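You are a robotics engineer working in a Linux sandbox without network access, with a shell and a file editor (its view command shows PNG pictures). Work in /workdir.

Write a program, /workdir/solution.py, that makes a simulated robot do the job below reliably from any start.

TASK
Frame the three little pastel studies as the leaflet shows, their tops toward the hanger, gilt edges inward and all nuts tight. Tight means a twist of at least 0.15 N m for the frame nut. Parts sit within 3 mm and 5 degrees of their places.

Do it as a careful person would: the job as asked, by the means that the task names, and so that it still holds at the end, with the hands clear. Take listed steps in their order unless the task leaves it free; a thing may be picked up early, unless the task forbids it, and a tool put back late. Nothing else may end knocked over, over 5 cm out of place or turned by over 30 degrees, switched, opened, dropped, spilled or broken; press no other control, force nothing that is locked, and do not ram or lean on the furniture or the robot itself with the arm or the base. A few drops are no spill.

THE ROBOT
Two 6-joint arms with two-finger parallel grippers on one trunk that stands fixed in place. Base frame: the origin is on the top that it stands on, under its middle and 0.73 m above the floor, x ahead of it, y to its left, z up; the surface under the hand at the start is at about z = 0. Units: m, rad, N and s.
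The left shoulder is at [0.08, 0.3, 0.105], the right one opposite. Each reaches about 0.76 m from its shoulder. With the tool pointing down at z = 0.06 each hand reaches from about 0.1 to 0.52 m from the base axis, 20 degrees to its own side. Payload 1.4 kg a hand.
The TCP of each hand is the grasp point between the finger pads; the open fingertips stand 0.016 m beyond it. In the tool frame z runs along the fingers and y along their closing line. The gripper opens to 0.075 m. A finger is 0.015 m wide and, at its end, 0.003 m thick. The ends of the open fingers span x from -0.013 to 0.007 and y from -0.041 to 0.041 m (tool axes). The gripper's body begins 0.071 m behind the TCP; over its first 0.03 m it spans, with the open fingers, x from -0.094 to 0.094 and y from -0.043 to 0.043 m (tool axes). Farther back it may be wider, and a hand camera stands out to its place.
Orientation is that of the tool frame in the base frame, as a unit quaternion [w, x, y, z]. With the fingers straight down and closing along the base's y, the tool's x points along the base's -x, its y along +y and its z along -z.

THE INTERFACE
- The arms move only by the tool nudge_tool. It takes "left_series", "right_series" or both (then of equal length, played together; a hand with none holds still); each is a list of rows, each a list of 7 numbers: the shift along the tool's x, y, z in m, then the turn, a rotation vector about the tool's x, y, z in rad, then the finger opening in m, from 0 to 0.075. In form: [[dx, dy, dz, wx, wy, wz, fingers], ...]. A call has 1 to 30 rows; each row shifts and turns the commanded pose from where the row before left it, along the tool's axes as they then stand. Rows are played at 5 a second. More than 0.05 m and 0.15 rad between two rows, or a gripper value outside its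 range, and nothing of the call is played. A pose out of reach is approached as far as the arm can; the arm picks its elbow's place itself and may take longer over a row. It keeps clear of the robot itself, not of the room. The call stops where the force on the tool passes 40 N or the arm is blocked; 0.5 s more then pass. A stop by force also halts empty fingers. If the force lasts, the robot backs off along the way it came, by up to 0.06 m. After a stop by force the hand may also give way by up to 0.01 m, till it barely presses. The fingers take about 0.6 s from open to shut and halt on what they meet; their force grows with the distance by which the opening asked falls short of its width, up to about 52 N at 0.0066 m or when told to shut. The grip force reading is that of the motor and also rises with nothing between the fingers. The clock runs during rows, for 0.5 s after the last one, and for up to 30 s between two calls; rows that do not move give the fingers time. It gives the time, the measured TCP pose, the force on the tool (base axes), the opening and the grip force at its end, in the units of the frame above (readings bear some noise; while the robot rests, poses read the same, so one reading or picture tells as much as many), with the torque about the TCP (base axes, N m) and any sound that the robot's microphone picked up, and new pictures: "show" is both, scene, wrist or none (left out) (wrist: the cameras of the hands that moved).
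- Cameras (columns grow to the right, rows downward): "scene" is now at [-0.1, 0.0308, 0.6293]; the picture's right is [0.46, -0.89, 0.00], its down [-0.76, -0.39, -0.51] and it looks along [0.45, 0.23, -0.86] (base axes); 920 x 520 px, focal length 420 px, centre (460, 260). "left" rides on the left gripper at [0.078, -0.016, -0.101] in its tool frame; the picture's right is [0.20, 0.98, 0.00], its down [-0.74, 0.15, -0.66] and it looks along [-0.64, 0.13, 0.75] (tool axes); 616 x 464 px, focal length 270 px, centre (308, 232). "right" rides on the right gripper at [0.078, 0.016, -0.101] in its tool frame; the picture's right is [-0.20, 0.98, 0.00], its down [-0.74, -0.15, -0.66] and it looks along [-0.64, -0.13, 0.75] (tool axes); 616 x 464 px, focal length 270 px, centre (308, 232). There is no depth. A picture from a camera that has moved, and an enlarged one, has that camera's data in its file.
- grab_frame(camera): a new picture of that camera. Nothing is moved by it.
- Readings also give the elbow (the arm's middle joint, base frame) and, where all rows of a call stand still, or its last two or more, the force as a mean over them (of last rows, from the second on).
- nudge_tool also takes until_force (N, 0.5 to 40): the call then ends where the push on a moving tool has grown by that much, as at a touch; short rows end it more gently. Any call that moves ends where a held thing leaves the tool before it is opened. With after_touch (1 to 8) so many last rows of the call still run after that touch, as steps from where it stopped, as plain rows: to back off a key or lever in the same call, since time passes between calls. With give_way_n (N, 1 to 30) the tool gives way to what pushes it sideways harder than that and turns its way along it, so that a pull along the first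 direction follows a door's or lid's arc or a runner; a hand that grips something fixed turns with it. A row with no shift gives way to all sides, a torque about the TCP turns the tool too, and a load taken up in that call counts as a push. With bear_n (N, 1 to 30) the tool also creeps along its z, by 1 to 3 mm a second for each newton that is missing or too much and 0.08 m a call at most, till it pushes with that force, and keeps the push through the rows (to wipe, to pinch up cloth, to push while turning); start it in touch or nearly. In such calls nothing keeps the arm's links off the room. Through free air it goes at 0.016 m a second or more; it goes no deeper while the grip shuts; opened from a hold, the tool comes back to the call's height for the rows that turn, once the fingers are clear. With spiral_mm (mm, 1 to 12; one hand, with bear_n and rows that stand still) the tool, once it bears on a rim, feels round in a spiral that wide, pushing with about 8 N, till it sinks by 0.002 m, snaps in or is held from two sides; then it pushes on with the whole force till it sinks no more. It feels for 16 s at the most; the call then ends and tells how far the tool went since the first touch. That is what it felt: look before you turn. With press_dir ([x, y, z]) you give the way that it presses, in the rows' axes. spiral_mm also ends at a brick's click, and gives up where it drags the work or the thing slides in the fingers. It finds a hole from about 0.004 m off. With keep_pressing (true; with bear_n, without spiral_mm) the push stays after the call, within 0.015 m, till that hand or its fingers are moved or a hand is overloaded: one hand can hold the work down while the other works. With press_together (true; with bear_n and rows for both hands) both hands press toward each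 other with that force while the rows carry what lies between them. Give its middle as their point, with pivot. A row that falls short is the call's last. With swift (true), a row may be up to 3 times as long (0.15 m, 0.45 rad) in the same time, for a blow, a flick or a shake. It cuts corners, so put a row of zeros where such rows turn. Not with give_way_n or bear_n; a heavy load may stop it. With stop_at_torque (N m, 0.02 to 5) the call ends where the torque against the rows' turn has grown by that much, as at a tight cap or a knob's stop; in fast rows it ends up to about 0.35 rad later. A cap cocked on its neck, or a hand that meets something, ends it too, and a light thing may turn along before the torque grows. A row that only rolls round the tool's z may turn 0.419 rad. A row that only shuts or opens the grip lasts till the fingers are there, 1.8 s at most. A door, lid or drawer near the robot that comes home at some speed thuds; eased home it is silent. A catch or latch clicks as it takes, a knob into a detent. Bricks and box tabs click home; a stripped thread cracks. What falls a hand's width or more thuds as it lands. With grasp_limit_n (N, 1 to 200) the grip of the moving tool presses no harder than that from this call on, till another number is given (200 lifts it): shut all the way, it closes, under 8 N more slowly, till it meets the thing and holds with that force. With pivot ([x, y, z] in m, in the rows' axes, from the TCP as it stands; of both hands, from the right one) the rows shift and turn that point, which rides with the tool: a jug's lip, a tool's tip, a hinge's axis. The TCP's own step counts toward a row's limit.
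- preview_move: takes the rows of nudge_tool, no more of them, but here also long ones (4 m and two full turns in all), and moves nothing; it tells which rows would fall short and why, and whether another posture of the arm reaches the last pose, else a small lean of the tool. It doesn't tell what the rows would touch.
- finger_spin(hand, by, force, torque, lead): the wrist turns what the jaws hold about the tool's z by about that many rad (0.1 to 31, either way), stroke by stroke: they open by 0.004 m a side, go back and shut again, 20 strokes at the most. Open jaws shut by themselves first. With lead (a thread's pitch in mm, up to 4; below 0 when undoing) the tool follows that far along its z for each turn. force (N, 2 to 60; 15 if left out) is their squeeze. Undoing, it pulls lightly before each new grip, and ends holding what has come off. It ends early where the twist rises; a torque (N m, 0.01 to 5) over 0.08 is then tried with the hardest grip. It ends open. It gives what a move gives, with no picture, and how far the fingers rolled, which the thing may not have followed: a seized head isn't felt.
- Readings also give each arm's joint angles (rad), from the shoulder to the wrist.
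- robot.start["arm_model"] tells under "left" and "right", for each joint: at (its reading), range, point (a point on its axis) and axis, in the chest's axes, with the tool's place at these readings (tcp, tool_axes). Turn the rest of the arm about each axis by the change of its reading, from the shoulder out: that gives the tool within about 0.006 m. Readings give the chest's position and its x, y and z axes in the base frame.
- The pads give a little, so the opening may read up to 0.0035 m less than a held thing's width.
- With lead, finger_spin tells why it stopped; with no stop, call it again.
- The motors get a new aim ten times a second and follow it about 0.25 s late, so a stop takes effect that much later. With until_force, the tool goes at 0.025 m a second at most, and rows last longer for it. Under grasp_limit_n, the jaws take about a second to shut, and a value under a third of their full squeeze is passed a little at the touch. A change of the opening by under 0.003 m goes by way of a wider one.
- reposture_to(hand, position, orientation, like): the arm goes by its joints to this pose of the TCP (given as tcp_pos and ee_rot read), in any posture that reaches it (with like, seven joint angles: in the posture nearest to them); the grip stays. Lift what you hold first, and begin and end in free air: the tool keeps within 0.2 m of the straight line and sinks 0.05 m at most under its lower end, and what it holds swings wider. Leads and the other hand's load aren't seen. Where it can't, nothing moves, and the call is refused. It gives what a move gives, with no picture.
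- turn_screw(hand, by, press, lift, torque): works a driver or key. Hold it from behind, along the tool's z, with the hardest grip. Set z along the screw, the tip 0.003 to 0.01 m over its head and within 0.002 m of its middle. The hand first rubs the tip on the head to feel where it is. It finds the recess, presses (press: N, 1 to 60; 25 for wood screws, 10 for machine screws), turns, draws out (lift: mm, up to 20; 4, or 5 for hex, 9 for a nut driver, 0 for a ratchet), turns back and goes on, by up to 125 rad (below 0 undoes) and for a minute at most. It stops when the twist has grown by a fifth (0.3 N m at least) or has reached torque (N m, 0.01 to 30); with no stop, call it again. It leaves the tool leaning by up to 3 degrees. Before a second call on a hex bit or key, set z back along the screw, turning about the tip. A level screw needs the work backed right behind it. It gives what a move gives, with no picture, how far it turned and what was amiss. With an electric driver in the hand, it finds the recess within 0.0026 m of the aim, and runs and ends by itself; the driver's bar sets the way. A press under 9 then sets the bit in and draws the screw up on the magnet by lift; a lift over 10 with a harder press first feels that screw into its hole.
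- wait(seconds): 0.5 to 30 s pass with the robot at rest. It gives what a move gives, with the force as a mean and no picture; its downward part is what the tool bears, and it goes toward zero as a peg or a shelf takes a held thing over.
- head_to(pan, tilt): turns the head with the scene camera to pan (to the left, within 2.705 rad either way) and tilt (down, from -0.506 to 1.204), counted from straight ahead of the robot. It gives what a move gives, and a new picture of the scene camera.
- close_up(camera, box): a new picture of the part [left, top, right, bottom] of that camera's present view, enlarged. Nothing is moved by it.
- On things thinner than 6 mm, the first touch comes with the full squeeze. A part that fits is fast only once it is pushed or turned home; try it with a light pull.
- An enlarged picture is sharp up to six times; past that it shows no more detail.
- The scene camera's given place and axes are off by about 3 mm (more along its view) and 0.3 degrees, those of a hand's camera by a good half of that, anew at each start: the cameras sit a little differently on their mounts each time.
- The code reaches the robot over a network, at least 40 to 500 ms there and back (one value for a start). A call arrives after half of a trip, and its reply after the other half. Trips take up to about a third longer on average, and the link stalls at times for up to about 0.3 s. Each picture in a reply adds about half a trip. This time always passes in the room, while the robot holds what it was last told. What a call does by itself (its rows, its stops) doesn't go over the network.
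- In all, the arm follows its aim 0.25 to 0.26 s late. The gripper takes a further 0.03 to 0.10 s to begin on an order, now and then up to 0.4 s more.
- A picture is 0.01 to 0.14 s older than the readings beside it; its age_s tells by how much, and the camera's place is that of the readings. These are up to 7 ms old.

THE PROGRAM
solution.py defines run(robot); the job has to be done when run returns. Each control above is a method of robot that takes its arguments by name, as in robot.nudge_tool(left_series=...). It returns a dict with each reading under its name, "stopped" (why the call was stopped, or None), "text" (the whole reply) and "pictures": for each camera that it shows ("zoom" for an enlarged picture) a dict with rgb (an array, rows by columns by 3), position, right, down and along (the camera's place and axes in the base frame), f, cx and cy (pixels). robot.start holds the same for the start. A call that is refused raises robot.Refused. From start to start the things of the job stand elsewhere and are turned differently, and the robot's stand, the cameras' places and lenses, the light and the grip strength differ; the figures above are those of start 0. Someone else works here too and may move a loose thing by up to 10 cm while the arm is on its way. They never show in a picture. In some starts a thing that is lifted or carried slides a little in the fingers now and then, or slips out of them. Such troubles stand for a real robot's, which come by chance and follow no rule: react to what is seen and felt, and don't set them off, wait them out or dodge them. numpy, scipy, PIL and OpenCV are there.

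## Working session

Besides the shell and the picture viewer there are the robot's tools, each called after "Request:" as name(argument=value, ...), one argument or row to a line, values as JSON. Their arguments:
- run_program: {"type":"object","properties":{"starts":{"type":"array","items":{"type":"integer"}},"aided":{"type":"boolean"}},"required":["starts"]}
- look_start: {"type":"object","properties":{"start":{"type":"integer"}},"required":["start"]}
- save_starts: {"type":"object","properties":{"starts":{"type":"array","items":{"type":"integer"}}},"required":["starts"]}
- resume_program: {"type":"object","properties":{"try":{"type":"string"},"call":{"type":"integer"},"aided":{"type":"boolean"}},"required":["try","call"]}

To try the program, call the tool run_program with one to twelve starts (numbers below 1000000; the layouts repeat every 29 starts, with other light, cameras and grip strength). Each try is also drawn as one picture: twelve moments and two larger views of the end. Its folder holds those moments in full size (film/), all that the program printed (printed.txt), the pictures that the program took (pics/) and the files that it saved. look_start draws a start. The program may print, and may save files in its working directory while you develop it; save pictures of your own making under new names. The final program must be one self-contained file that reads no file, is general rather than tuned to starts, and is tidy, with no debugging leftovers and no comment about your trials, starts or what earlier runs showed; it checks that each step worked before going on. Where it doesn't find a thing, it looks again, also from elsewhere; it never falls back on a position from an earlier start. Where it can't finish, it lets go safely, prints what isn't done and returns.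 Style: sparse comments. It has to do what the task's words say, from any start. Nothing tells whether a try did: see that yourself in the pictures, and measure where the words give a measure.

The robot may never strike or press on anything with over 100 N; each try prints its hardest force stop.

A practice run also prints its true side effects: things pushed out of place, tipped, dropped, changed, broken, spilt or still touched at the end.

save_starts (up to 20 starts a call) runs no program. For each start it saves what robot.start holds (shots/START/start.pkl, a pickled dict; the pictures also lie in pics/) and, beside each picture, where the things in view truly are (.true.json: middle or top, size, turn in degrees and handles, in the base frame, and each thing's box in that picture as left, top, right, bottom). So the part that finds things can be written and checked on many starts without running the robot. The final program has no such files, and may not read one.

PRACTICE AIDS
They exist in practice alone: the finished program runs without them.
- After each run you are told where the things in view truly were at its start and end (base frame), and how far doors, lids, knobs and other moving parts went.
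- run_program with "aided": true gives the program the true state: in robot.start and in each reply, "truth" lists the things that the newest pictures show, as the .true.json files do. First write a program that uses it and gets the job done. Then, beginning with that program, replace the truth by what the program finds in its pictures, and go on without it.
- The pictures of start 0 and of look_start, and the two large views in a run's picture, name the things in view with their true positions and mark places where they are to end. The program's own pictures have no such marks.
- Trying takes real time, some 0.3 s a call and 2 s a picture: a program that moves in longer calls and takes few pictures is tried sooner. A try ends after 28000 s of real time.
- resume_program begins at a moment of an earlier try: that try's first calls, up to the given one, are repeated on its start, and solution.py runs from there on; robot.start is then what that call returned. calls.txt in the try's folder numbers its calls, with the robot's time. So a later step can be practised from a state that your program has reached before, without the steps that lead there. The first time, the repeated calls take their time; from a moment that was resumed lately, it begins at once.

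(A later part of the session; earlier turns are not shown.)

View /workdir/runs/004_start0/film.png

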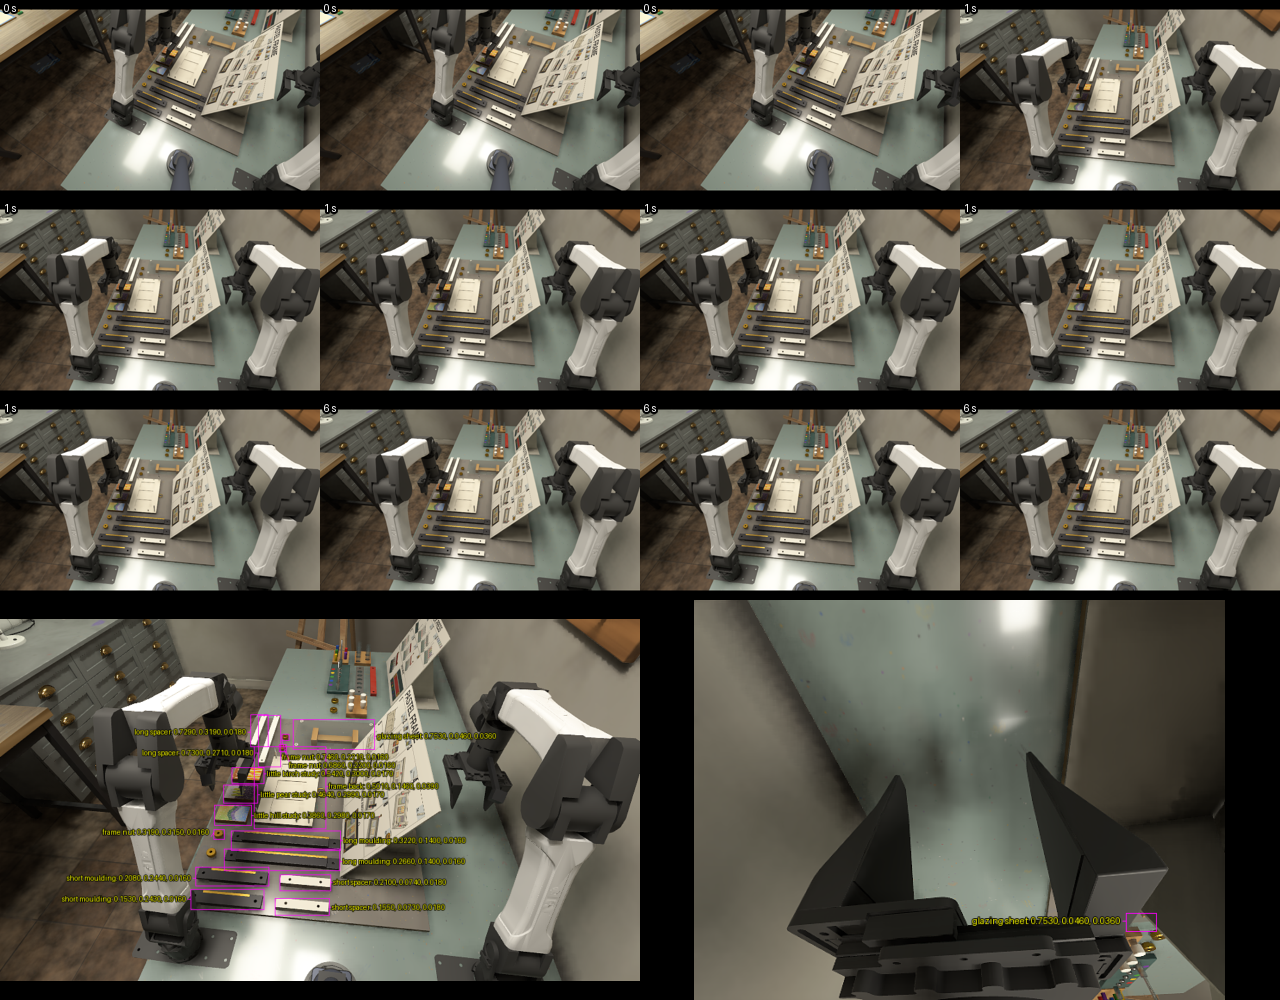

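View /workdir/runs/004_start0/pics/002_zoom.png

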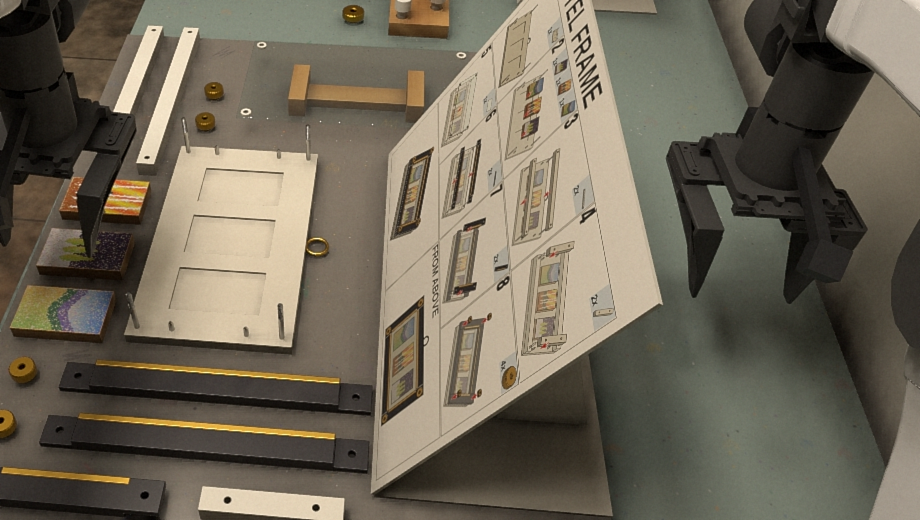

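View /workdir/runs/004_start0/pics/006_zoom.png

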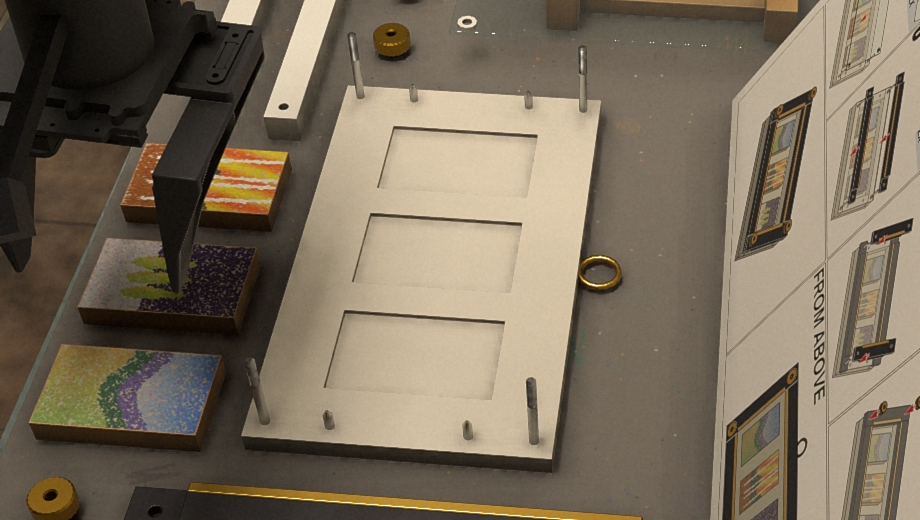

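View /workdir/runs/004_start0/pics/007_zoom.png

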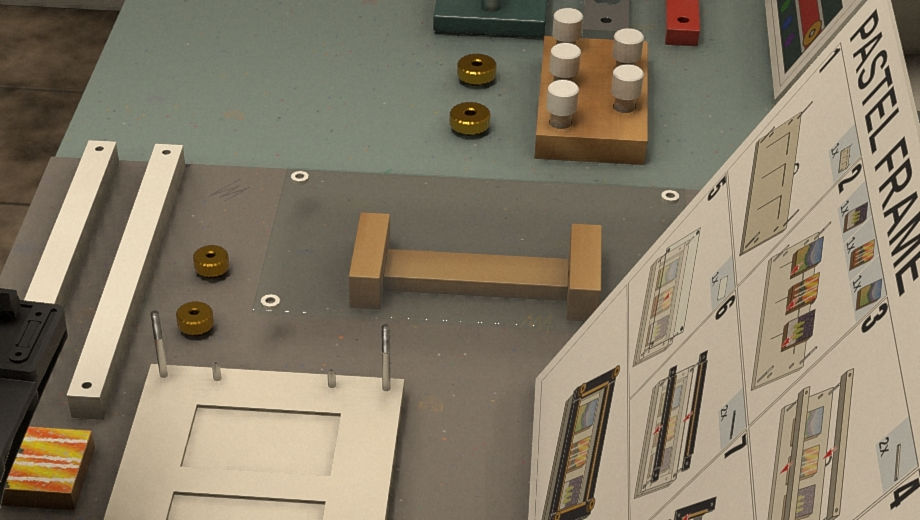

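View /workdir/runs/004_start0/pics/009_zoom.png

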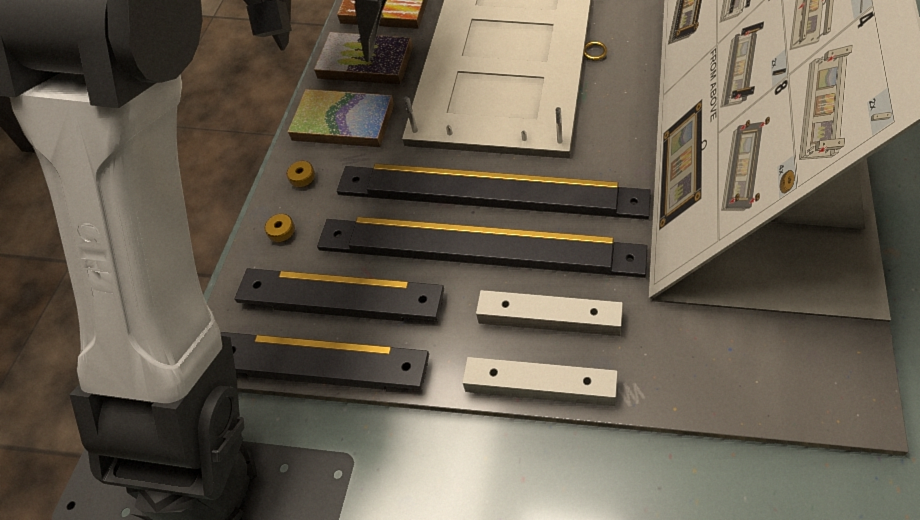

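```bash
mkdir -p /workdir/dev; cd /workdir; cat > dev/kin.py <<'EOF'
import numpy as np
from scipy.spatial.transform import Rotation as Rot
def rv(v): return Rot.from_rotvec(np.asarray(v,float)).as_matrix()
def logr(R): return Rot.from_matrix(R).as_rotvec()
def qmat(q): return Rot.from_quat([q[1],q[2],q[3],q[0]]).as_matrix()
def matq(R):
    q=Rot.from_matrix(R).as_quat(); return [float(q[3]),float(q[0]),float(q[1]),float(q[2])]
def T(R=None,p=None):
    M=np.eye(4)
    if R is not None: M[:3,:3]=R
    if p is not None: M[:3,3]=p
    return M
def inv(M): return T(M[:3,:3].T,-M[:3,:3].T@M[:3,3])
def Rz(a): return rv([0,0,a])
def Ry(a): return rv([0,a,0])
def Rx(a): return rv([a,0,0])
DOWN=np.diag([-1.,1,-1])
IDX=[0,1,3,4,5,6]
class Arm:
    def __init__(s,start,hand='left'):
        m=start['arm_model'][hand]
        s.at=np.array(m['at'])[IDX]; s.rng=np.array(m['range'])[IDX]
        s.pt=np.array(m['point'])[IDX]+np.array(start['chest position']); ax=np.array(m['axis'])[IDX]
        s.ax=ax/np.linalg.norm(ax,axis=1)[:,None]
        U,_,V=np.linalg.svd(np.array(m['tool_axes']).T)
        s.T0=T(U@V,np.array(m['tcp'])+np.array(start['chest position']))
    def fk(s,q,jac=False):
        M=np.eye(4); P=[];A=[]
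        for i in range(6):
            P.append(M[:3,:3]@s.pt[i]+M[:3,3]); A.append(M[:3,:3]@s.ax[i])
            R=rv(s.ax[i]*(q[i]-s.at[i])); M=M@T(R,s.pt[i]-R@s.pt[i])
        M=M@s.T0
        if not jac: return M
        P=np.array(P);A=np.array(A)
        return M,np.vstack([np.cross(A,M[:3,3]-P).T,A.T]),P
    def ik(s,G,q0=None,it=60):
        q=np.array(s.at if q0 is None else q0,float)
        for _ in range(it):
            M,J,_p=s.fk(q,True)
            e=np.r_[G[:3,3]-M[:3,3],0.2*logr(G[:3,:3]@M[:3,:3].T)]
            if np.linalg.norm(e)<1e-5: break
            J[3:]*=0.2
            d=np.linalg.solve(J.T@J+1e-5*np.eye(6),J.T@e)
            d*=min(1,0.3/np.abs(d).max())
            q=np.clip(q+d,s.rng[:,0],s.rng[:,1])
        return q,np.linalg.norm(e)
EOF
cat > solution.py <<'EOF'
import sys; sys.path.insert(0,'/workdir/dev')
import numpy as np, os, time
from kin import *
np.set_printoptions(precision=4,suppress=True,linewidth=200)
def pose(r): return T(qmat(r['left_ee_rot']),r['left_tcp_pos'])
def run(robot):
    print(os.getcwd(), [a for a in dir(robot) if not a.startswith('__')])
    arm=Arm(robot.start)
    C=pose(robot.start)
    def rep(r,tag):
        M=pose(r); q=np.array(r['left_joint angles'])[IDX]
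        F=arm.fk(q)
        print(tag,'t',r['clock'],'p',M[:3,3],'err',(M[:3,3]-C[:3,3])*1000,np.degrees(logr(M[:3,:3]@C[:3,:3].T)),'fk',(F[:3,3]-M[:3,3])*1000,'F',r['left_force'],'q',q,r['stopped'])
    def go(G,w=0.075,show='none'):
        nonlocal C
        d=G[:3,3]-C[:3,3]; a=logr(C[:3,:3].T@G[:3,:3])
        n=int(max(np.linalg.norm(d)/0.03,np.linalg.norm(a)/0.12))+1
        rows=[]
        for i in range(n):
            R=C[:3,:3]@rv(a*i/n)
            rows.append([*(R.T@d/n),*(a/n),w])
        r=robot.nudge_tool(left_series=[[float(x) for x in row] for row in rows],show=show)
        C=G.copy(); rep(r,'go'); return r
    for i in range(3):
        r=robot.nudge_tool(left_series=[[0,0,0,0,0,0,0.075]]); rep(r,'zero')
    print(r['text'])
    G=C.copy(); G[2,3]+=0.08; go(G)
    for i in range(2):
        r=robot.nudge_tool(left_series=[[0,0,0,0,0,0,0.075]]); rep(r,'zero')
    for k in range(6):
        G=C.copy(); G[0,3]+=0.001; go(G)
    for k in range(6):
        G=C.copy(); G[0,3]-=0.001; go(G)
    for k in range(6):
        G=C.copy(); G[1,3]+=0.001; go(G)
    for k in range(6):
        G=C.copy(); G[1,3]-=0.001; go(G)
    for k in range(6):
        G=C.copy(); G[2,3]+=0.001; go(G)
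    for k in range(6):
        G=C.copy(); G[2,3]-=0.001; go(G)
    r=go(T(Rz(-np.pi/2)@DOWN@Ry(-0.15),[0.43,0.12,0.22]),show='both')
    print(r['text'])
    for box in [[0,0,308,232],[308,0,616,232],[154,60,462,292],[0,120,308,352],[308,120,616,352]]:
        robot.close_up(camera='left',box=box)
    r=go(T(DOWN,[0.40,0.16,0.12]),show='both')
    for box in [[200,0,416,160]]:
        robot.close_up(camera='left',box=box)
EOF
```

```text
(no output)
```

Request:
run_program(
  starts=[0],
)

```text
start 0: the program ran to its end; ended at 57 s after 50 calls; force stops 0; side effects: none; picture: runs/005_start0/film.png
truly, at the start (base frame, m): frame back middle [0.501, 0.146, 0.039], turned -179.0 degrees; little hill study middle [0.386, 0.298, 0.017], turned -179.0 degrees; little birch study middle [0.542, 0.3, 0.017], turned -179.0 degrees; little pear study middle [0.464, 0.299, 0.017], turned -179.0 degrees; long spacer middle [0.729, 0.319, 0.018], turned -179.0 degrees; short spacer middle [0.21, 0.074, 0.018], turned -89.0 degrees; long moulding middle [0.322, 0.14, 0.016], turned -89.0 degrees; short moulding middle [0.208, 0.244, 0.016], turned -89.0 degrees; long spacer middle [0.73, 0.271, 0.018], turned -179.0 degrees; short spacer middle [0.155, 0.073, 0.018], turned -89.0 degrees; long moulding middle [0.266, 0.14, 0.016], turned -89.0 degrees; short moulding middle [0.153, 0.243, 0.016], turned -89.0 degrees; glazing sheet middle [0.753, 0.046, 0.036], turned -89.0 degrees; frame nut middle [0.746, 0.221, 0.016], turned -179.0 degrees; frame nut middle [0.686, 0.22, 0.016], turned -179.0 degrees; frame nut middle [0.319, 0.315, 0.016], turned -179.0 degrees
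truly, at the end (base frame, m): frame back middle [0.501, 0.146, 0.039], turned -179.0 degrees; little hill study middle [0.386, 0.298, 0.017], turned -179.0 degrees; little birch study middle [0.542, 0.3, 0.017], turned -179.0 degrees; little pear study middle [0.464, 0.299, 0.017], turned -179.0 degrees; long spacer middle [0.729, 0.319, 0.018], turned -179.0 degrees; short spacer middle [0.21, 0.074, 0.018], turned -89.0 degrees; long moulding middle [0.322, 0.14, 0.016], turned -89.0 degrees; short moulding middle [0.208, 0.244, 0.016], turned -89.0 degrees; long spacer middle [0.73, 0.271, 0.018], turned -179.0 degrees; short spacer middle [0.155, 0.073, 0.018], turned -89.0 degrees; long moulding middle [0.266, 0.14, 0.016], turned -89.0 degrees; short moulding middle [0.153, 0.243, 0.016], turned -89.0 degrees; glazing sheet middle [0.753, 0.046, 0.036], turned -89.0 degrees; frame nut middle [0.746, 0.221, 0.016], turned -179.0 degrees; frame nut middle [0.686, 0.22, 0.016], turned -179.0 degrees; frame nut middle [0.319, 0.315, 0.016], turned -179.0 degrees
48.2] [-0.0008 -0.2295 -0.1139] fk [ 0.1282 -0.0834 -0.2655] F [0.8, 0.1, -1.2] q [0.007 0.461 1.159 1.536 1.566 0.007] None
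go t 40.7 p [0.398  0.2971 0.1499] err [  0.2   0.4 -47.4] [ 0.1139 -0.344  -0.1146] fk [ 0.3137  0.1895 -0.1601] F [0.1, 0.3, 0.0] q [0.005 0.461 1.159 1.534 1.566 0.007] None
go t 41.8 p [0.3981 0.2971 0.1499] err [  0.3   0.4 -46.4] [ 0.0003 -0.3438  0.001 ] fk [ 0.2135  0.2775 -0.1605] F [2.5, -1.0, 0.8] q [0.005 0.461 1.159 1.534 1.566 0.005] None
go t 42.9 p [0.3977 0.2973 0.1491] err [ -0.1   0.6 -46.2] [ 0.0002 -0.2292  0.0007] fk [ 0.5162  0.078  -0.0566] F [1.6, -0.1, 1.6] q [0.005 0.461 1.162 1.532 1.566 0.005] None
go t 44.0 p [0.3972 0.2979 0.1475] err [ -0.6   1.2 -46.8] [0.001  0.0003 0.1146] fk [-0.0867  0.0693  0.2335] F [6.0, -0.4, 3.6] q [0.003 0.459 1.171 1.529 1.566 0.007] None
go t 45.0 p [0.3966 0.2971 0.1459] err [ -1.2   0.4 -47.4] [-0.0002  0.2292 -0.0007] fk [0.3408 0.1963 0.1924] F [6.4, -1.1, 3.2] q [0.005 0.459 1.178 1.524 1.566 0.007] None
go t 46.1 p [0.3963 0.2968 0.1444] err [ -1.5   0.1 -47.9] [-0.0002  0.2292 -0.0007] fk [ 0.2205 -0.1743  0.2345] F [2.8, 0.4, 1.2] q [0.007 0.457 1.187 1.518 1.566 0.007] None
go t 48.8 p [0.4133 0.1976 0.1606] err [-16.7  77.6 -59.4] [ 2.7306  2.1607 38.6725] fk [-0.1587 -0.2723  0.5512] F [-4.8, 1.0, -2.4] q [ 0.318  0.492  1.051  1.531  1.504 -0.574] None
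clock: 48.8
left_tcp_pos: [0.4133, 0.1976, 0.1606]
left_ee_rot: [0.038, 0.432, 0.901, -0.029]
left_force: [-4.8, 1.0, -2.4]
left_ft_torque: [0.04, -0.06, 0.01]
left_grip_width: 0.075
left_grip_force: 0.1
left_joint angles: [0.318, 0.492, 0.0, 1.051, 1.531, 1.504, -0.574]
left_elbow: [0.1981, 0.255, 0.338]
left hand out of reach, approached as far as the arm can: row 9 (row 9: joint 4 at its end (1 is at the shoulder); short by 0.014 m and 0.105 rad)
right_tcp_pos: [0.3992, -0.296, 0.1188]
right_ee_rot: [-0.014, 0.001, 1.0, 0.003]
right_force: [-0.1, 0.3, -0.3]
right_ft_torque: [-0.02, 0.01, 0.03]
right_grip_width: 0.075
right_grip_force: 0.1
right_joint angles: [0.007, 0.464, 0.0, 1.281, 1.424, 1.566, 0.01]
right_elbow: [0.198, -0.2992, 0.3409]
left joints allow a turn about the tool's z of: [1.396, -0.175]
chest position: [0.0002, 0.0001, 0.1051]
chest axes: [[1.0, 0.0, 0.0], [0.0, 1.0, 0.0], [0.0, 0.0, 1.0]]
head pan, tilt: [0.475, 1.035]
go t 55.8 p [0.3597 0.2104 0.0609] err [-40.3  50.4 -59.1] [ 3.0363  2.8027 38.3041] fk [0.1259 0.2766 0.0418] F [2.8, -0.5, 0.6] q [0.194 0.346 1.681 1.182 1.592 0.866] None
```

```bash
cd /workdir; head -72 runs/005_start0/printed.txt | cut -c1-200; ls runs/005_start0/pics/*.png
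```

```text
/workdir/runs/005_start0 ['Refused', '_answer', '_n', 'start']
zero t 0.9 p [0.3978 0.2966 0.1122] err [ 0.  -0.1 -0.1] [0. 0. 0.] fk [ 0.4142 -0.0741  0.0864] F [0.4, -1.1, 1.0] q [0.007 0.447 1.33  1.382 1.566 0.009] None
zero t 2.0 p [0.3978 0.2966 0.1122] err [ 0.  -0.1 -0.1] [0. 0. 0.] fk [ 0.4142 -0.0741  0.0864] F [-1.0, -0.1, 0.2] q [0.007 0.447 1.33  1.382 1.566 0.009] None
zero t 3.1 p [0.3978 0.2966 0.1122] err [ 0.  -0.1 -0.1] [0. 0. 0.] fk [ 0.4142 -0.0741  0.0864] F [-0.5, 0.0, 0.0] q [0.007 0.447 1.33  1.382 1.566 0.009] None
clock: 3.1
left_tcp_pos: [0.3978, 0.2966, 0.1122]
left_ee_rot: [-0.009, -0.001, 1.0, -0.003]
left_force: [-0.5, 0.0, 0.0]
left_mean force: [-0.08, -0.05, 0.07]
left_ft_torque: [-0.01, 0.02, -0.02]
left_grip_width: 0.075
left_grip_force: 0.1
left_joint angles: [0.007, 0.447, 0.0, 1.33, 1.382, 1.566, 0.009]
left_elbow: [0.1938, 0.2989, 0.3429]
right_tcp_pos: [0.3992, -0.296, 0.1188]
right_ee_rot: [-0.014, 0.001, 1.0, 0.003]
right_force: [-0.4, 0.2, -0.3]
right_mean force: [0.2, 0.43, 0.19]
right_ft_torque: [-0.03, 0.01, -0.07]
right_grip_width: 0.075
right_grip_force: 0.1
right_joint angles: [0.007, 0.464, 0.0, 1.281, 1.424, 1.566, 0.01]
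right_elbow: [0.198, -0.2992, 0.3409]
left joints allow a turn about the tool's z of: [2.094, -2.094]
chest position: [0.0002, 0.0001, 0.1051]
chest axes: [[1.0, 0.0, 0.0], [0.0, 1.0, 0.0], [0.0, 0.0, 1.0]]
head pan, tilt: [0.475, 1.035]
go t 4.4 p [0.3975 0.2961 0.1496] err [ -0.3  -0.6 -42.7] [ 0.0003 -0.3438  0.001 ] fk [0.3878 0.4282 0.2671] F [-10.6, -0.2, -5.9] q [0.007 0.457 1.164 1.531 1.566 0.009] None
zero t 5.5 p [0.398  0.2965 0.1496] err [  0.2  -0.2 -42.7] [ 0.0006 -0.5729  0.0017] fk [-0.0176  0.0275 -0.2284] F [-2.9, 0.3, -1.6] q [0.007 0.457 1.166 1.529 1.566 0.009] None
zero t 6.5 p [0.3981 0.2964 0.1495] err [  0.3  -0.3 -42.8] [ 0.0006 -0.5729  0.0017] fk [0.2673 0.1248 0.2745] F [-2.4, 0.1, -1.0] q [0.007 0.457 1.164 1.529 1.566 0.009] None
go t 7.6 p [0.3987 0.2965 0.1493] err [ -0.1  -0.2 -43. ] [ 0.0006 -0.5729  0.0017] fk [ 0.4219  0.0196 -0.1952] F [-2.1, 0.6, -0.8] q [0.007 0.461 1.161 1.529 1.566 0.009] None
go t 8.7 p [0.3996 0.2964 0.149 ] err [ -0.2  -0.3 -43.3] [ 0.0006 -0.5729  0.0017] fk [ 0.4232  0.1133 -0.0471] F [-1.9, -0.2, -1.8] q [0.007 0.464 1.157 1.529 1.566 0.009] None
go t 9.9 p [0.4008 0.2968 0.1486] err [  0.    0.1 -43.7] [ 0.0007 -0.6875  0.0021] fk [ 0.3672 -0.2947  0.2265] F [0.0, -0.2, -0.4] q [0.007 0.466 1.154 1.527 1.566 0.009] None
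go t 10.9 p [0.4009 0.2953 0.1483] err [ -0.9  -1.4 -44. ] [-0.0005 -0.5733 -0.1129] fk [0.1945 0.183  0.5543] F [-10.7, 1.6, -5.1] q [0.01  0.469 1.15  1.531 1.566 0.009] None
go t 12.1 p [0.4017 0.2962 0.1484] err [ -1.1  -0.5 -43.9] [ 0.0007 -0.6875  0.0021] fk [-0.1135  0.3024  0.3626] F [-1.6, -0.5, -1.5] q [0.007 0.469 1.15  1.529 1.566 0.009] None
go t 13.2 p [0.4033 0.2967 0.1482] err [ -0.5   0.  -44.1] [ 0.0007 -0.6875  0.0021] fk [0.3223 0.4751 0.1256] F [-2.2, -0.4, -2.1] q [0.005 0.476 1.141 1.529 1.566 0.009] None
go t 14.3 p [0.4033 0.2967 0.1484] err [  0.5   0.  -43.9] [ 0.0017 -0.6872  0.1166] fk [ 0.3223  0.4751 -0.0744] F [1.1, -0.2, 0.1] q [0.005 0.476 1.141 1.529 1.566 0.009] None
go t 15.4 p [0.4026 0.2963 0.1472] err [  0.8  -0.4 -45.1] [ 0.0006 -0.5729  0.0017] fk [0.3007 0.1932 0.1447] F [3.7, 0.2, 2.0] q [0.007 0.475 1.147 1.527 1.566 0.009] None
go t 16.5 p [0.4024 0.2964 0.1471] err [  1.6  -0.3 -45.2] [ 0.0006 -0.5729  0.0017] fk [0.0211 0.0966 0.3369] F [3.1, -0.7, 0.1] q [0.007 0.475 1.147 1.529 1.566 0.009] None
go t 17.6 p [0.4006 0.2967 0.1463] err [  0.8   0.  -46. ] [ 0.0002 -0.2292  0.0007] fk [ 0.2014 -0.1921  0.3179] F [4.6, -0.6, 2.2] q [0.007 0.471 1.157 1.527 1.566 0.009] None
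go t 18.7 p [0.3989 0.2959 0.1469] err [  0.1  -0.8 -45.4] [-0.001  -0.0003 -0.1146] fk [ 0.3202 -0.0592 -0.2288] F [2.4, 0.1, 0.3] q [0.009 0.468 1.162 1.529 1.566 0.009] None
go t 19.8 p [0.3976 0.2958 0.1474] err [ -0.2  -0.9 -44.9] [-0.001  -0.0003 -0.1146] fk [0.1556 0.0539 0.1605] F [2.3, 0.0, -1.9] q [0.009 0.463 1.166 1.531 1.566 0.009] None
go t 20.9 p [0.3981 0.297  0.147 ] err [  0.3  -0.7 -45.3] [0.001  0.0003 0.1146] fk [0.1487 0.2018 0.464 ] F [2.7, -0.2, 1.0] q [0.005 0.463 1.166 1.529 1.566 0.009] None
go t 21.9 p [0.3977 0.2978 0.1476] err [ -0.1  -0.9 -44.7] [ 0.0011 -0.1142  0.1149] fk [-0.1138  0.2559 -0.1014] F [2.3, -0.5, 1.6] q [0.003 0.461 1.169 1.529 1.566 0.005] None
go t 23.1 p [0.3975 0.2988 0.1473] err [ -0.3  -0.9 -45. ] [ 0.0011 -0.1142  0.1149] fk [0.5693 0.3561 0.1022] F [3.3, -0.2, 1.2] q [0.    0.461 1.169 1.527 1.566 0.003] None
go t 24.1 p [0.3969 0.3    0.1474] err [ -0.9  -0.7 -44.9] [0.1155 0.115  0.1132] fk [ 0.2126 -0.1261  0.1949] F [-7.7, -0.7, -4.4] q [-0.002  0.461  1.169  1.531  1.566  0.002] None
go t 25.3 p [0.3974 0.3005 0.1475] err [ -0.4  -1.2 -44.8] [0.001  0.0003 0.1146] fk [ 0.1909 -0.1998 -0.0025] F [-2.0, 0.0, -0.5] q [-0.003  0.461  1.169  1.529  1.566  0.   ] None
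go t 26.4 p [0.3985 0.3019 0.1486] err [  0.7  -0.8 -43.7] [ 0.0014 -0.3434  0.1156] fk [ 0.4403 -0.1087  0.3009] F [-2.9, 0.1, -1.2] q [-0.007  0.461  1.162  1.529  1.566 -0.003] None
go t 27.5 p [0.3986 0.3014 0.1487] err [  0.8  -0.3 -43.6] [ 0.0014 -0.3434  0.1156] fk [ 0.343  -0.2862  0.2009] F [-1.4, -0.2, -0.6] q [-0.005  0.461  1.162  1.529  1.566 -0.003] None
go t 28.7 p [0.3986 0.3008 0.1485] err [  0.8   0.1 -43.8] [ 0.0005 -0.4583  0.0014] fk [-0.0428  0.3119 -0.0012] F [1.4, 1.1, 0.9] q [-0.005  0.461  1.164  1.529  1.566 -0.003] None
go t 29.8 p [0.3986 0.3001 0.1486] err [  0.8   0.4 -43.7] [ 0.0005 -0.4583  0.0014] fk [-0.0414  0.2912 -0.101 ] F [0.9, 0.9, 0.6] q [-0.003  0.461  1.164  1.529  1.566 -0.002] None
go t 30.9 p [0.3986 0.2996 0.1485] err [  0.8   0.9 -43.8] [ 0.0003 -0.3438  0.001 ] fk [0.3447 0.3656 0.4016] F [-1.4, 0.7, -0.6] q [-0.002  0.461  1.162  1.529  1.566  0.   ] None
go t 32.0 p [0.3985 0.2993 0.1487] err [  0.7   1.6 -43.6] [ 0.0003 -0.3438  0.001 ] fk [ 0.444  -0.0999  0.202 ] F [-0.4, 0.4, -0.4] q [0.    0.461 1.162 1.529 1.566 0.002] None
go t 33.1 p [0.3985 0.2979 0.1486] err [  0.7   1.2 -43.7] [ 0.0003 -0.3438  0.001 ] fk [ 0.0542  0.153  -0.0995] F [-0.7, 0.4, -0.4] q [0.003 0.461 1.164 1.529 1.566 0.005] None
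go t 34.2 p [0.3983 0.2979 0.1491] err [  0.5   1.2 -44.2] [ 0.0003 -0.3438  0.001 ] fk [0.1134 0.1534 0.144 ] F [-1.3, 0.6, -1.8] q [0.003 0.461 1.161 1.532 1.566 0.005] None
go t 35.3 p [0.3987 0.2977 0.1492] err [  0.9   1.  -45.1] [-0.0005 -0.5733 -0.1129] fk [-0.0471  0.4407 -0.0033] F [3.1, 1.1, 0.0] q [0.003 0.461 1.161 1.531 1.566 0.003] None
go t 36.4 p [0.3985 0.2978 0.149 ] err [  0.7   1.1 -46.3] [-0.0006 -0.4587 -0.1132] fk [0.1529 0.3407 0.1967] F [-0.6, -0.3, 0.8] q [0.003 0.461 1.161 1.531 1.566 0.003] None
go t 37.5 p [0.3983 0.2978 0.1496] err [  0.5   1.1 -46.7] [-0.0006 -0.4587 -0.1132] fk [0.4975 0.3403 0.0455] F [5.8, 0.5, 1.9] q [0.003 0.461 1.159 1.532 1.566 0.003] None
go t 38.6 p [0.3982 0.2979 0.1494] err [  0.4   1.2 -47.9] [ 0.0003 -0.3438  0.001 ] fk [0.1181 0.2417 0.3391] F [0.9, -0.2, 0.7] q [0.003 0.461 1.159 1.534 1.566 0.003] None
go t 39.7 p [0.3977 0.2967 0.1501] err [ -0.1   0.  -48.2] [-0.0008 -0.2295 -0.1139] fk [ 0.1282 -0.0834 -0.2655] F [0.8, 0.1, -1.2] q [0.007 0.461 1.159 1.536 1.566 0.007] None
go t 40.7 p [0.398  0.2971 0.1499] err [  0.2   0.4 -47.4] [ 0.1139 -0.344  -0.1146] fk [ 0.3137  0.1895 -0.1601] F [0.1, 0.3, 0.0] q [0.005 0.461 1.159 1.534 1.566 0.007] None
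go t 41.8 p [0.3981 0.2971 0.1499] err [  0.3   0.4 -46.4] [ 0.0003 -0.3438  0.001 ] fk [ 0.2135  0.2775 -0.1605] F [2.5, -1.0, 0.8] q [0.005 0.461 1.159 1.534 1.566 0.005] None
go t 42.9 p [0.3977 0.2973 0.1491] err [ -0.1   0.6 -46.2] [ 0.0002 -0.2292  0.0007] fk [ 0.5162  0.078  -0.0566] F [1.6, -0.1, 1.6] q [0.005 0.461 1.162 1.532 1.566 0.005] None
go t 44.0 p [0.3972 0.2979 0.1475] err [ -0.6   1.2 -46.8] [0.001  0.0003 0.1146] fk [-0.0867  0.0693  0.2335] F [6.0, -0.4, 3.6] q [0.003 0.459 1.171 1.529 1.566 0.007] None
go t 45.0 p [0.3966 0.2971 0.1459] err [ -1.2   0.4 -47.4] [-0.0002  0.2292 -0.0007] fk [0.3408 0.1963 0.1924] F [6.4, -1.1, 3.2] q [0.005 0.459 1.178 1.524 1.566 0.007] None
go t 46.1 p [0.3963 0.2968 0.1444] err [ -1.5   0.1 -47.9] [-0.0002  0.2292 -0.0007] fk [ 0.2205 -0.1743  0.2345] F [2.8, 0.4, 1.2] q [0.007 0.457 1.187 1.518 1.566 0.007] None
go t 48.8 p [0.4133 0.1976 0.1606] err [-16.7  77.6 -59.4] [ 2.7306  2.1607 38.6725] fk [-0.1587 -0.2723  0.5512] F [-4.8, 1.0, -2.4] q [ 0.318  0.492  1.051  1.531  1.504 -0.574] None
clock: 48.8
left_tcp_pos: [0.4133, 0.1976, 0.1606]
left_ee_rot: [0.038, 0.432, 0.901, -0.029]
left_force: [-4.8, 1.0, -2.4]
left_ft_torque: [0.04, -0.06, 0.01]
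runs/005_start0/pics/000_left.png
runs/005_start0/pics/000_right.png
runs/005_start0/pics/000_scene.png
runs/005_start0/pics/051_left.png
runs/005_start0/pics/051_scene.png
runs/005_start0/pics/052_zoom.png
runs/005_start0/pics/053_zoom.png
runs/005_start0/pics/054_zoom.png
runs/005_start0/pics/055_zoom.png
runs/005_start0/pics/056_zoom.png
runs/005_start0/pics/057_left.png
runs/005_start0/pics/057_scene.png
runs/005_start0/pics/058_zoom.png
```

View /workdir/runs/005_start0/pics/051_left.png

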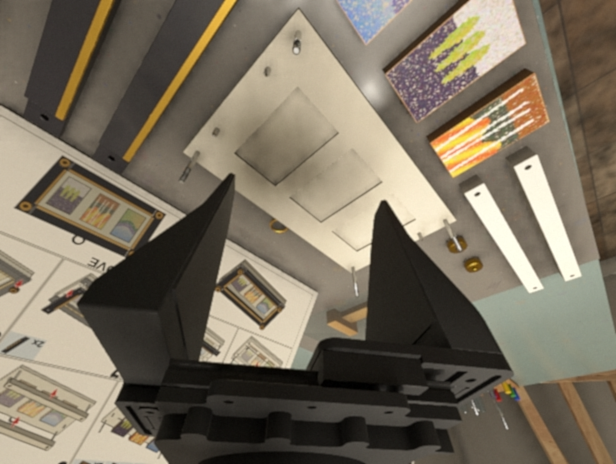

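View /workdir/runs/005_start0/pics/057_left.png

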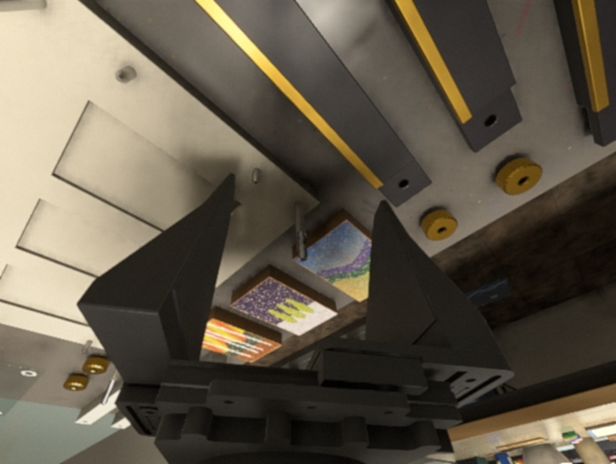

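```bash
cd /workdir; cat > dev/vis.py <<'EOF'
import json, numpy as np, cv2
from PIL import Image
from kin import *
np.set_printoptions(precision=4,suppress=True,linewidth=200)
def load(path):
    p=json.load(open(path.replace('.png','')+'.json')); p={k:(np.array(v) if isinstance(v,list) else v) for k,v in p.items()}
    p['rgb']=np.array(Image.open(path.replace('.png','')+'.png').convert('RGB')); return p
def camT(p):
    U,_,V=np.linalg.svd(np.c_[p['right'],p['down'],p['along']]); return T(U@V,p['position'])
def proj(p,X,C=None):
    C=camT(p) if C is None else C
    d=(np.asarray(X,float)-C[:3,3])@C[:3,:3]
    return np.stack([p['cx']+p['f']*d[...,0]/d[...,2],p['cy']+p['f']*d[...,1]/d[...,2]],-1)
def ray(p,uv,C=None):
    C=camT(p) if C is None else C
    uv=np.asarray(uv,float)
    d=np.stack([(uv[...,0]-p['cx'])/p['f'],(uv[...,1]-p['cy'])/p['f'],np.ones(uv.shape[:-1])],-1)@C[:3,:3].T
    return C[:3,3],d
def onz(p,uv,z,C=None):
    o,d=ray(p,uv,C); return o+d*((z-o[2])/d[...,2])[...,None]
def rect(p,o,ex,ey,w,h,res,C=None):
    u,v=np.meshgrid(np.arange(int(w/res))*res,np.arange(int(h/res))*res)
    X=np.asarray(o)+u[...,None]*np.asarray(ex)+v[...,None]*np.asarray(ey)
    uv=(proj(p,X,C)-0.5).astype(np.float32)
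    return cv2.remap(p['rgb'],uv[...,0],uv[...,1],cv2.INTER_CUBIC)
def save(a,n): Image.fromarray(a).save(n)
EOF
cd dev; python3 -c "
from vis import *
p=load('../runs/004_start0/pics/002_zoom')
A=onz(p,[373,493],0.011);B=onz(p,[388,155],0.011);print(A,B)
ex=(A-B)/np.linalg.norm(A-B)
o,d=ray(p,[661,303]); t=((A-o)@ex)/(d@ex); Cn=o+t*d; print(Cn)
ey=(A-Cn); h=np.linalg.norm(ey); ey/=h; w=np.linalg.norm(A-B); print(w,h,ey)
O=B-ey*h
im=rect(p,O,ex,ey,w,h,0.0003)
for n in ['007','003','004','005']:
    q=load('../runs/004_start0/pics/%s_zoom'%n); j=rect(q,O,ex,ey,w,h,0.0003); m=cv2.erode((j.sum(2)>0).astype(np.uint8),np.ones((9,9)))>0; im[m]=j[m]
save(im,'/tmp/leaf.png')
"
```

```text
[ 0.238  -0.0079  0.011 ] [ 0.6581 -0.0021  0.011 ]
[ 0.2401 -0.1587  0.2715]
0.4201387590677371 0.3009939708464121 [-0.0069  0.5011 -0.8654]
```

View /tmp/leaf.png

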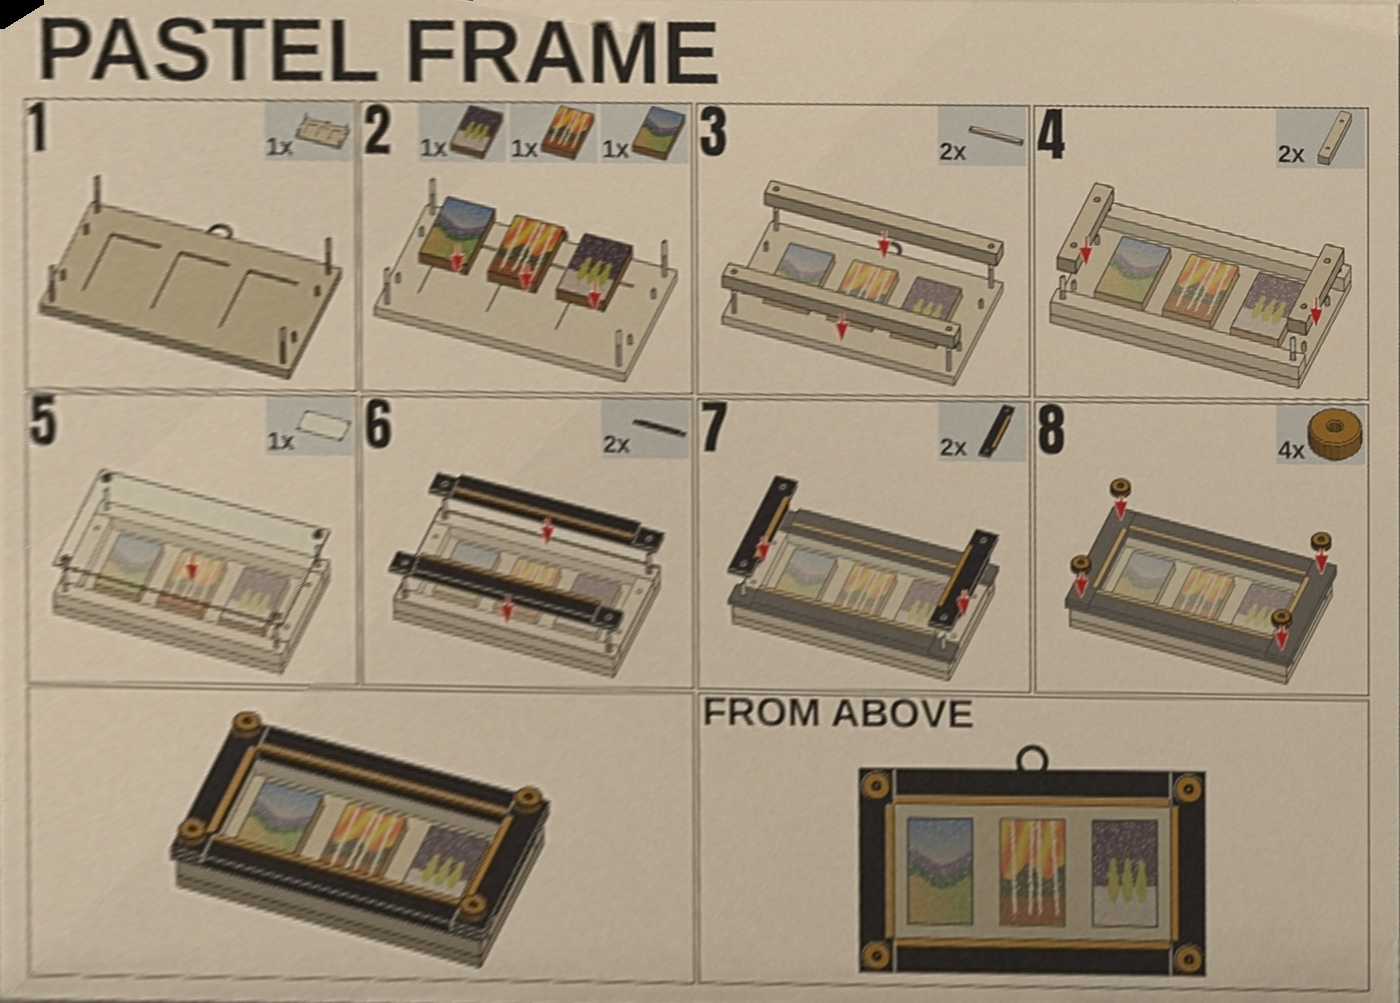

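```bash
cd /workdir/dev; cat > /tmp/a.py <<'EOF'
from vis import *
import pickle
tiles=[]
for s in range(29):
    d=pickle.load(open(f'../shots/{s}/start.pkl','rb')); p=d['pictures']['scene']
    t=json.load(open(f'../shots/{s}/pics/000_scene.true.json'))['things']
    g={x['name']:x for x in t}
    b=np.array(g['frame back']['centre']); m=[x for x in t if x['name']=='short spacer']
    sp=sorted([x['centre'] for x in t if x['name']=='long spacer'],key=lambda c:c[1]); ss=sorted([x['centre'] for x in m])
    v=np.array(sp[0])-np.array(ss[0]); yaw=np.arctan2(v[1],v[0])-np.arctan2(0.271-0.073,0.73-0.155)
    R=Rz(yaw); W=lambda X: R@(np.array(X)-[0.501,0.146,0.039])+b
    A=W([0.238,-0.0079,0.011]);B=W([0.6581,-0.0021,0.011]); ex=(A-B)/np.linalg.norm(A-B); ey=R@np.array([-0.0069,0.5011,-0.8654])
    O=B-ey*0.301+ex*0.24+ey*0.21
    a=rect(p,O,ex,ey,0.14,0.0901,0.001)
    l=d['pictures']['left']
    c=rect(l,W([0.60,0.36,0.024]),R@[-1,0,0],R@[0,-1,0],0.26,0.1201,0.001)[::-1][15:105]
    tiles.append(np.hstack([a[:90],c[:90]]))
    if s>=20: print(s,b,np.degrees(yaw),[ (x['name'][:10],x['yaw']) for x in t if 'study' in x['name']])
tiles.append(tiles[0]*0)
save(np.vstack([np.hstack(tiles[i:i+3]) for i in range(0,30,3)]),'/tmp/a.png')
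EOF
PYTHONPATH=. python3 /tmp/a.py
```

```text
Traceback (most recent call last):
  File "/tmp/a.py", line 1, in <module>
    from vis import *
  File "/workdir/dev/vis.py", line 1, in <module>
    import json, numpy as np, cv2
ModuleNotFoundError: No module named 'cv2'
```

View /tmp/a.png

```text
The path /tmp/a.png does not exist. Please provide a valid path.
```

```bash
cd /workdir/dev; echo $PYTHONPATH; cp /tmp/a.py t_a.py; python3 t_a.py
```

```text
20 [0.513 0.14  0.039] -0.20873702483008075 [('little hil', -179.0), ('little bir', -179.0), ('little pea', -179.0)]
21 [0.498 0.139 0.039] -1.6695127352525745 [('little hil', 179.0), ('little bir', 179.0), ('little pea', 179.0)]
22 [0.507 0.128 0.039] -1.1628959766233002 [('little hil', 180.0), ('little bir', 180.0), ('little pea', 180.0)]
23 [0.51  0.139 0.039] 0.11987909913959492 [('little hil', -179.0), ('little bir', -179.0), ('little pea', -179.0)]
24 [0.524 0.143 0.039] -0.29793350895066006 [('little hil', -180.0), ('little bir', -180.0), ('little pea', -180.0)]
25 [0.504 0.128 0.039] -1.073115586308897 [('little hil', 180.0), ('little bir', 180.0), ('little pea', 180.0)]
26 [0.505 0.141 0.039] 0.8369167999299331 [('little hil', -178.0), ('little bir', -178.0), ('little pea', -178.0)]
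27 [0.514 0.134 0.039] -1.281501324691848 [('little hil', 179.0), ('little bir', 179.0), ('little pea', 179.0)]
28 [0.504 0.132 0.039] -1.5795377938677764 [('little hil', 179.0), ('little bir', 179.0), ('little pea', 179.0)]
```

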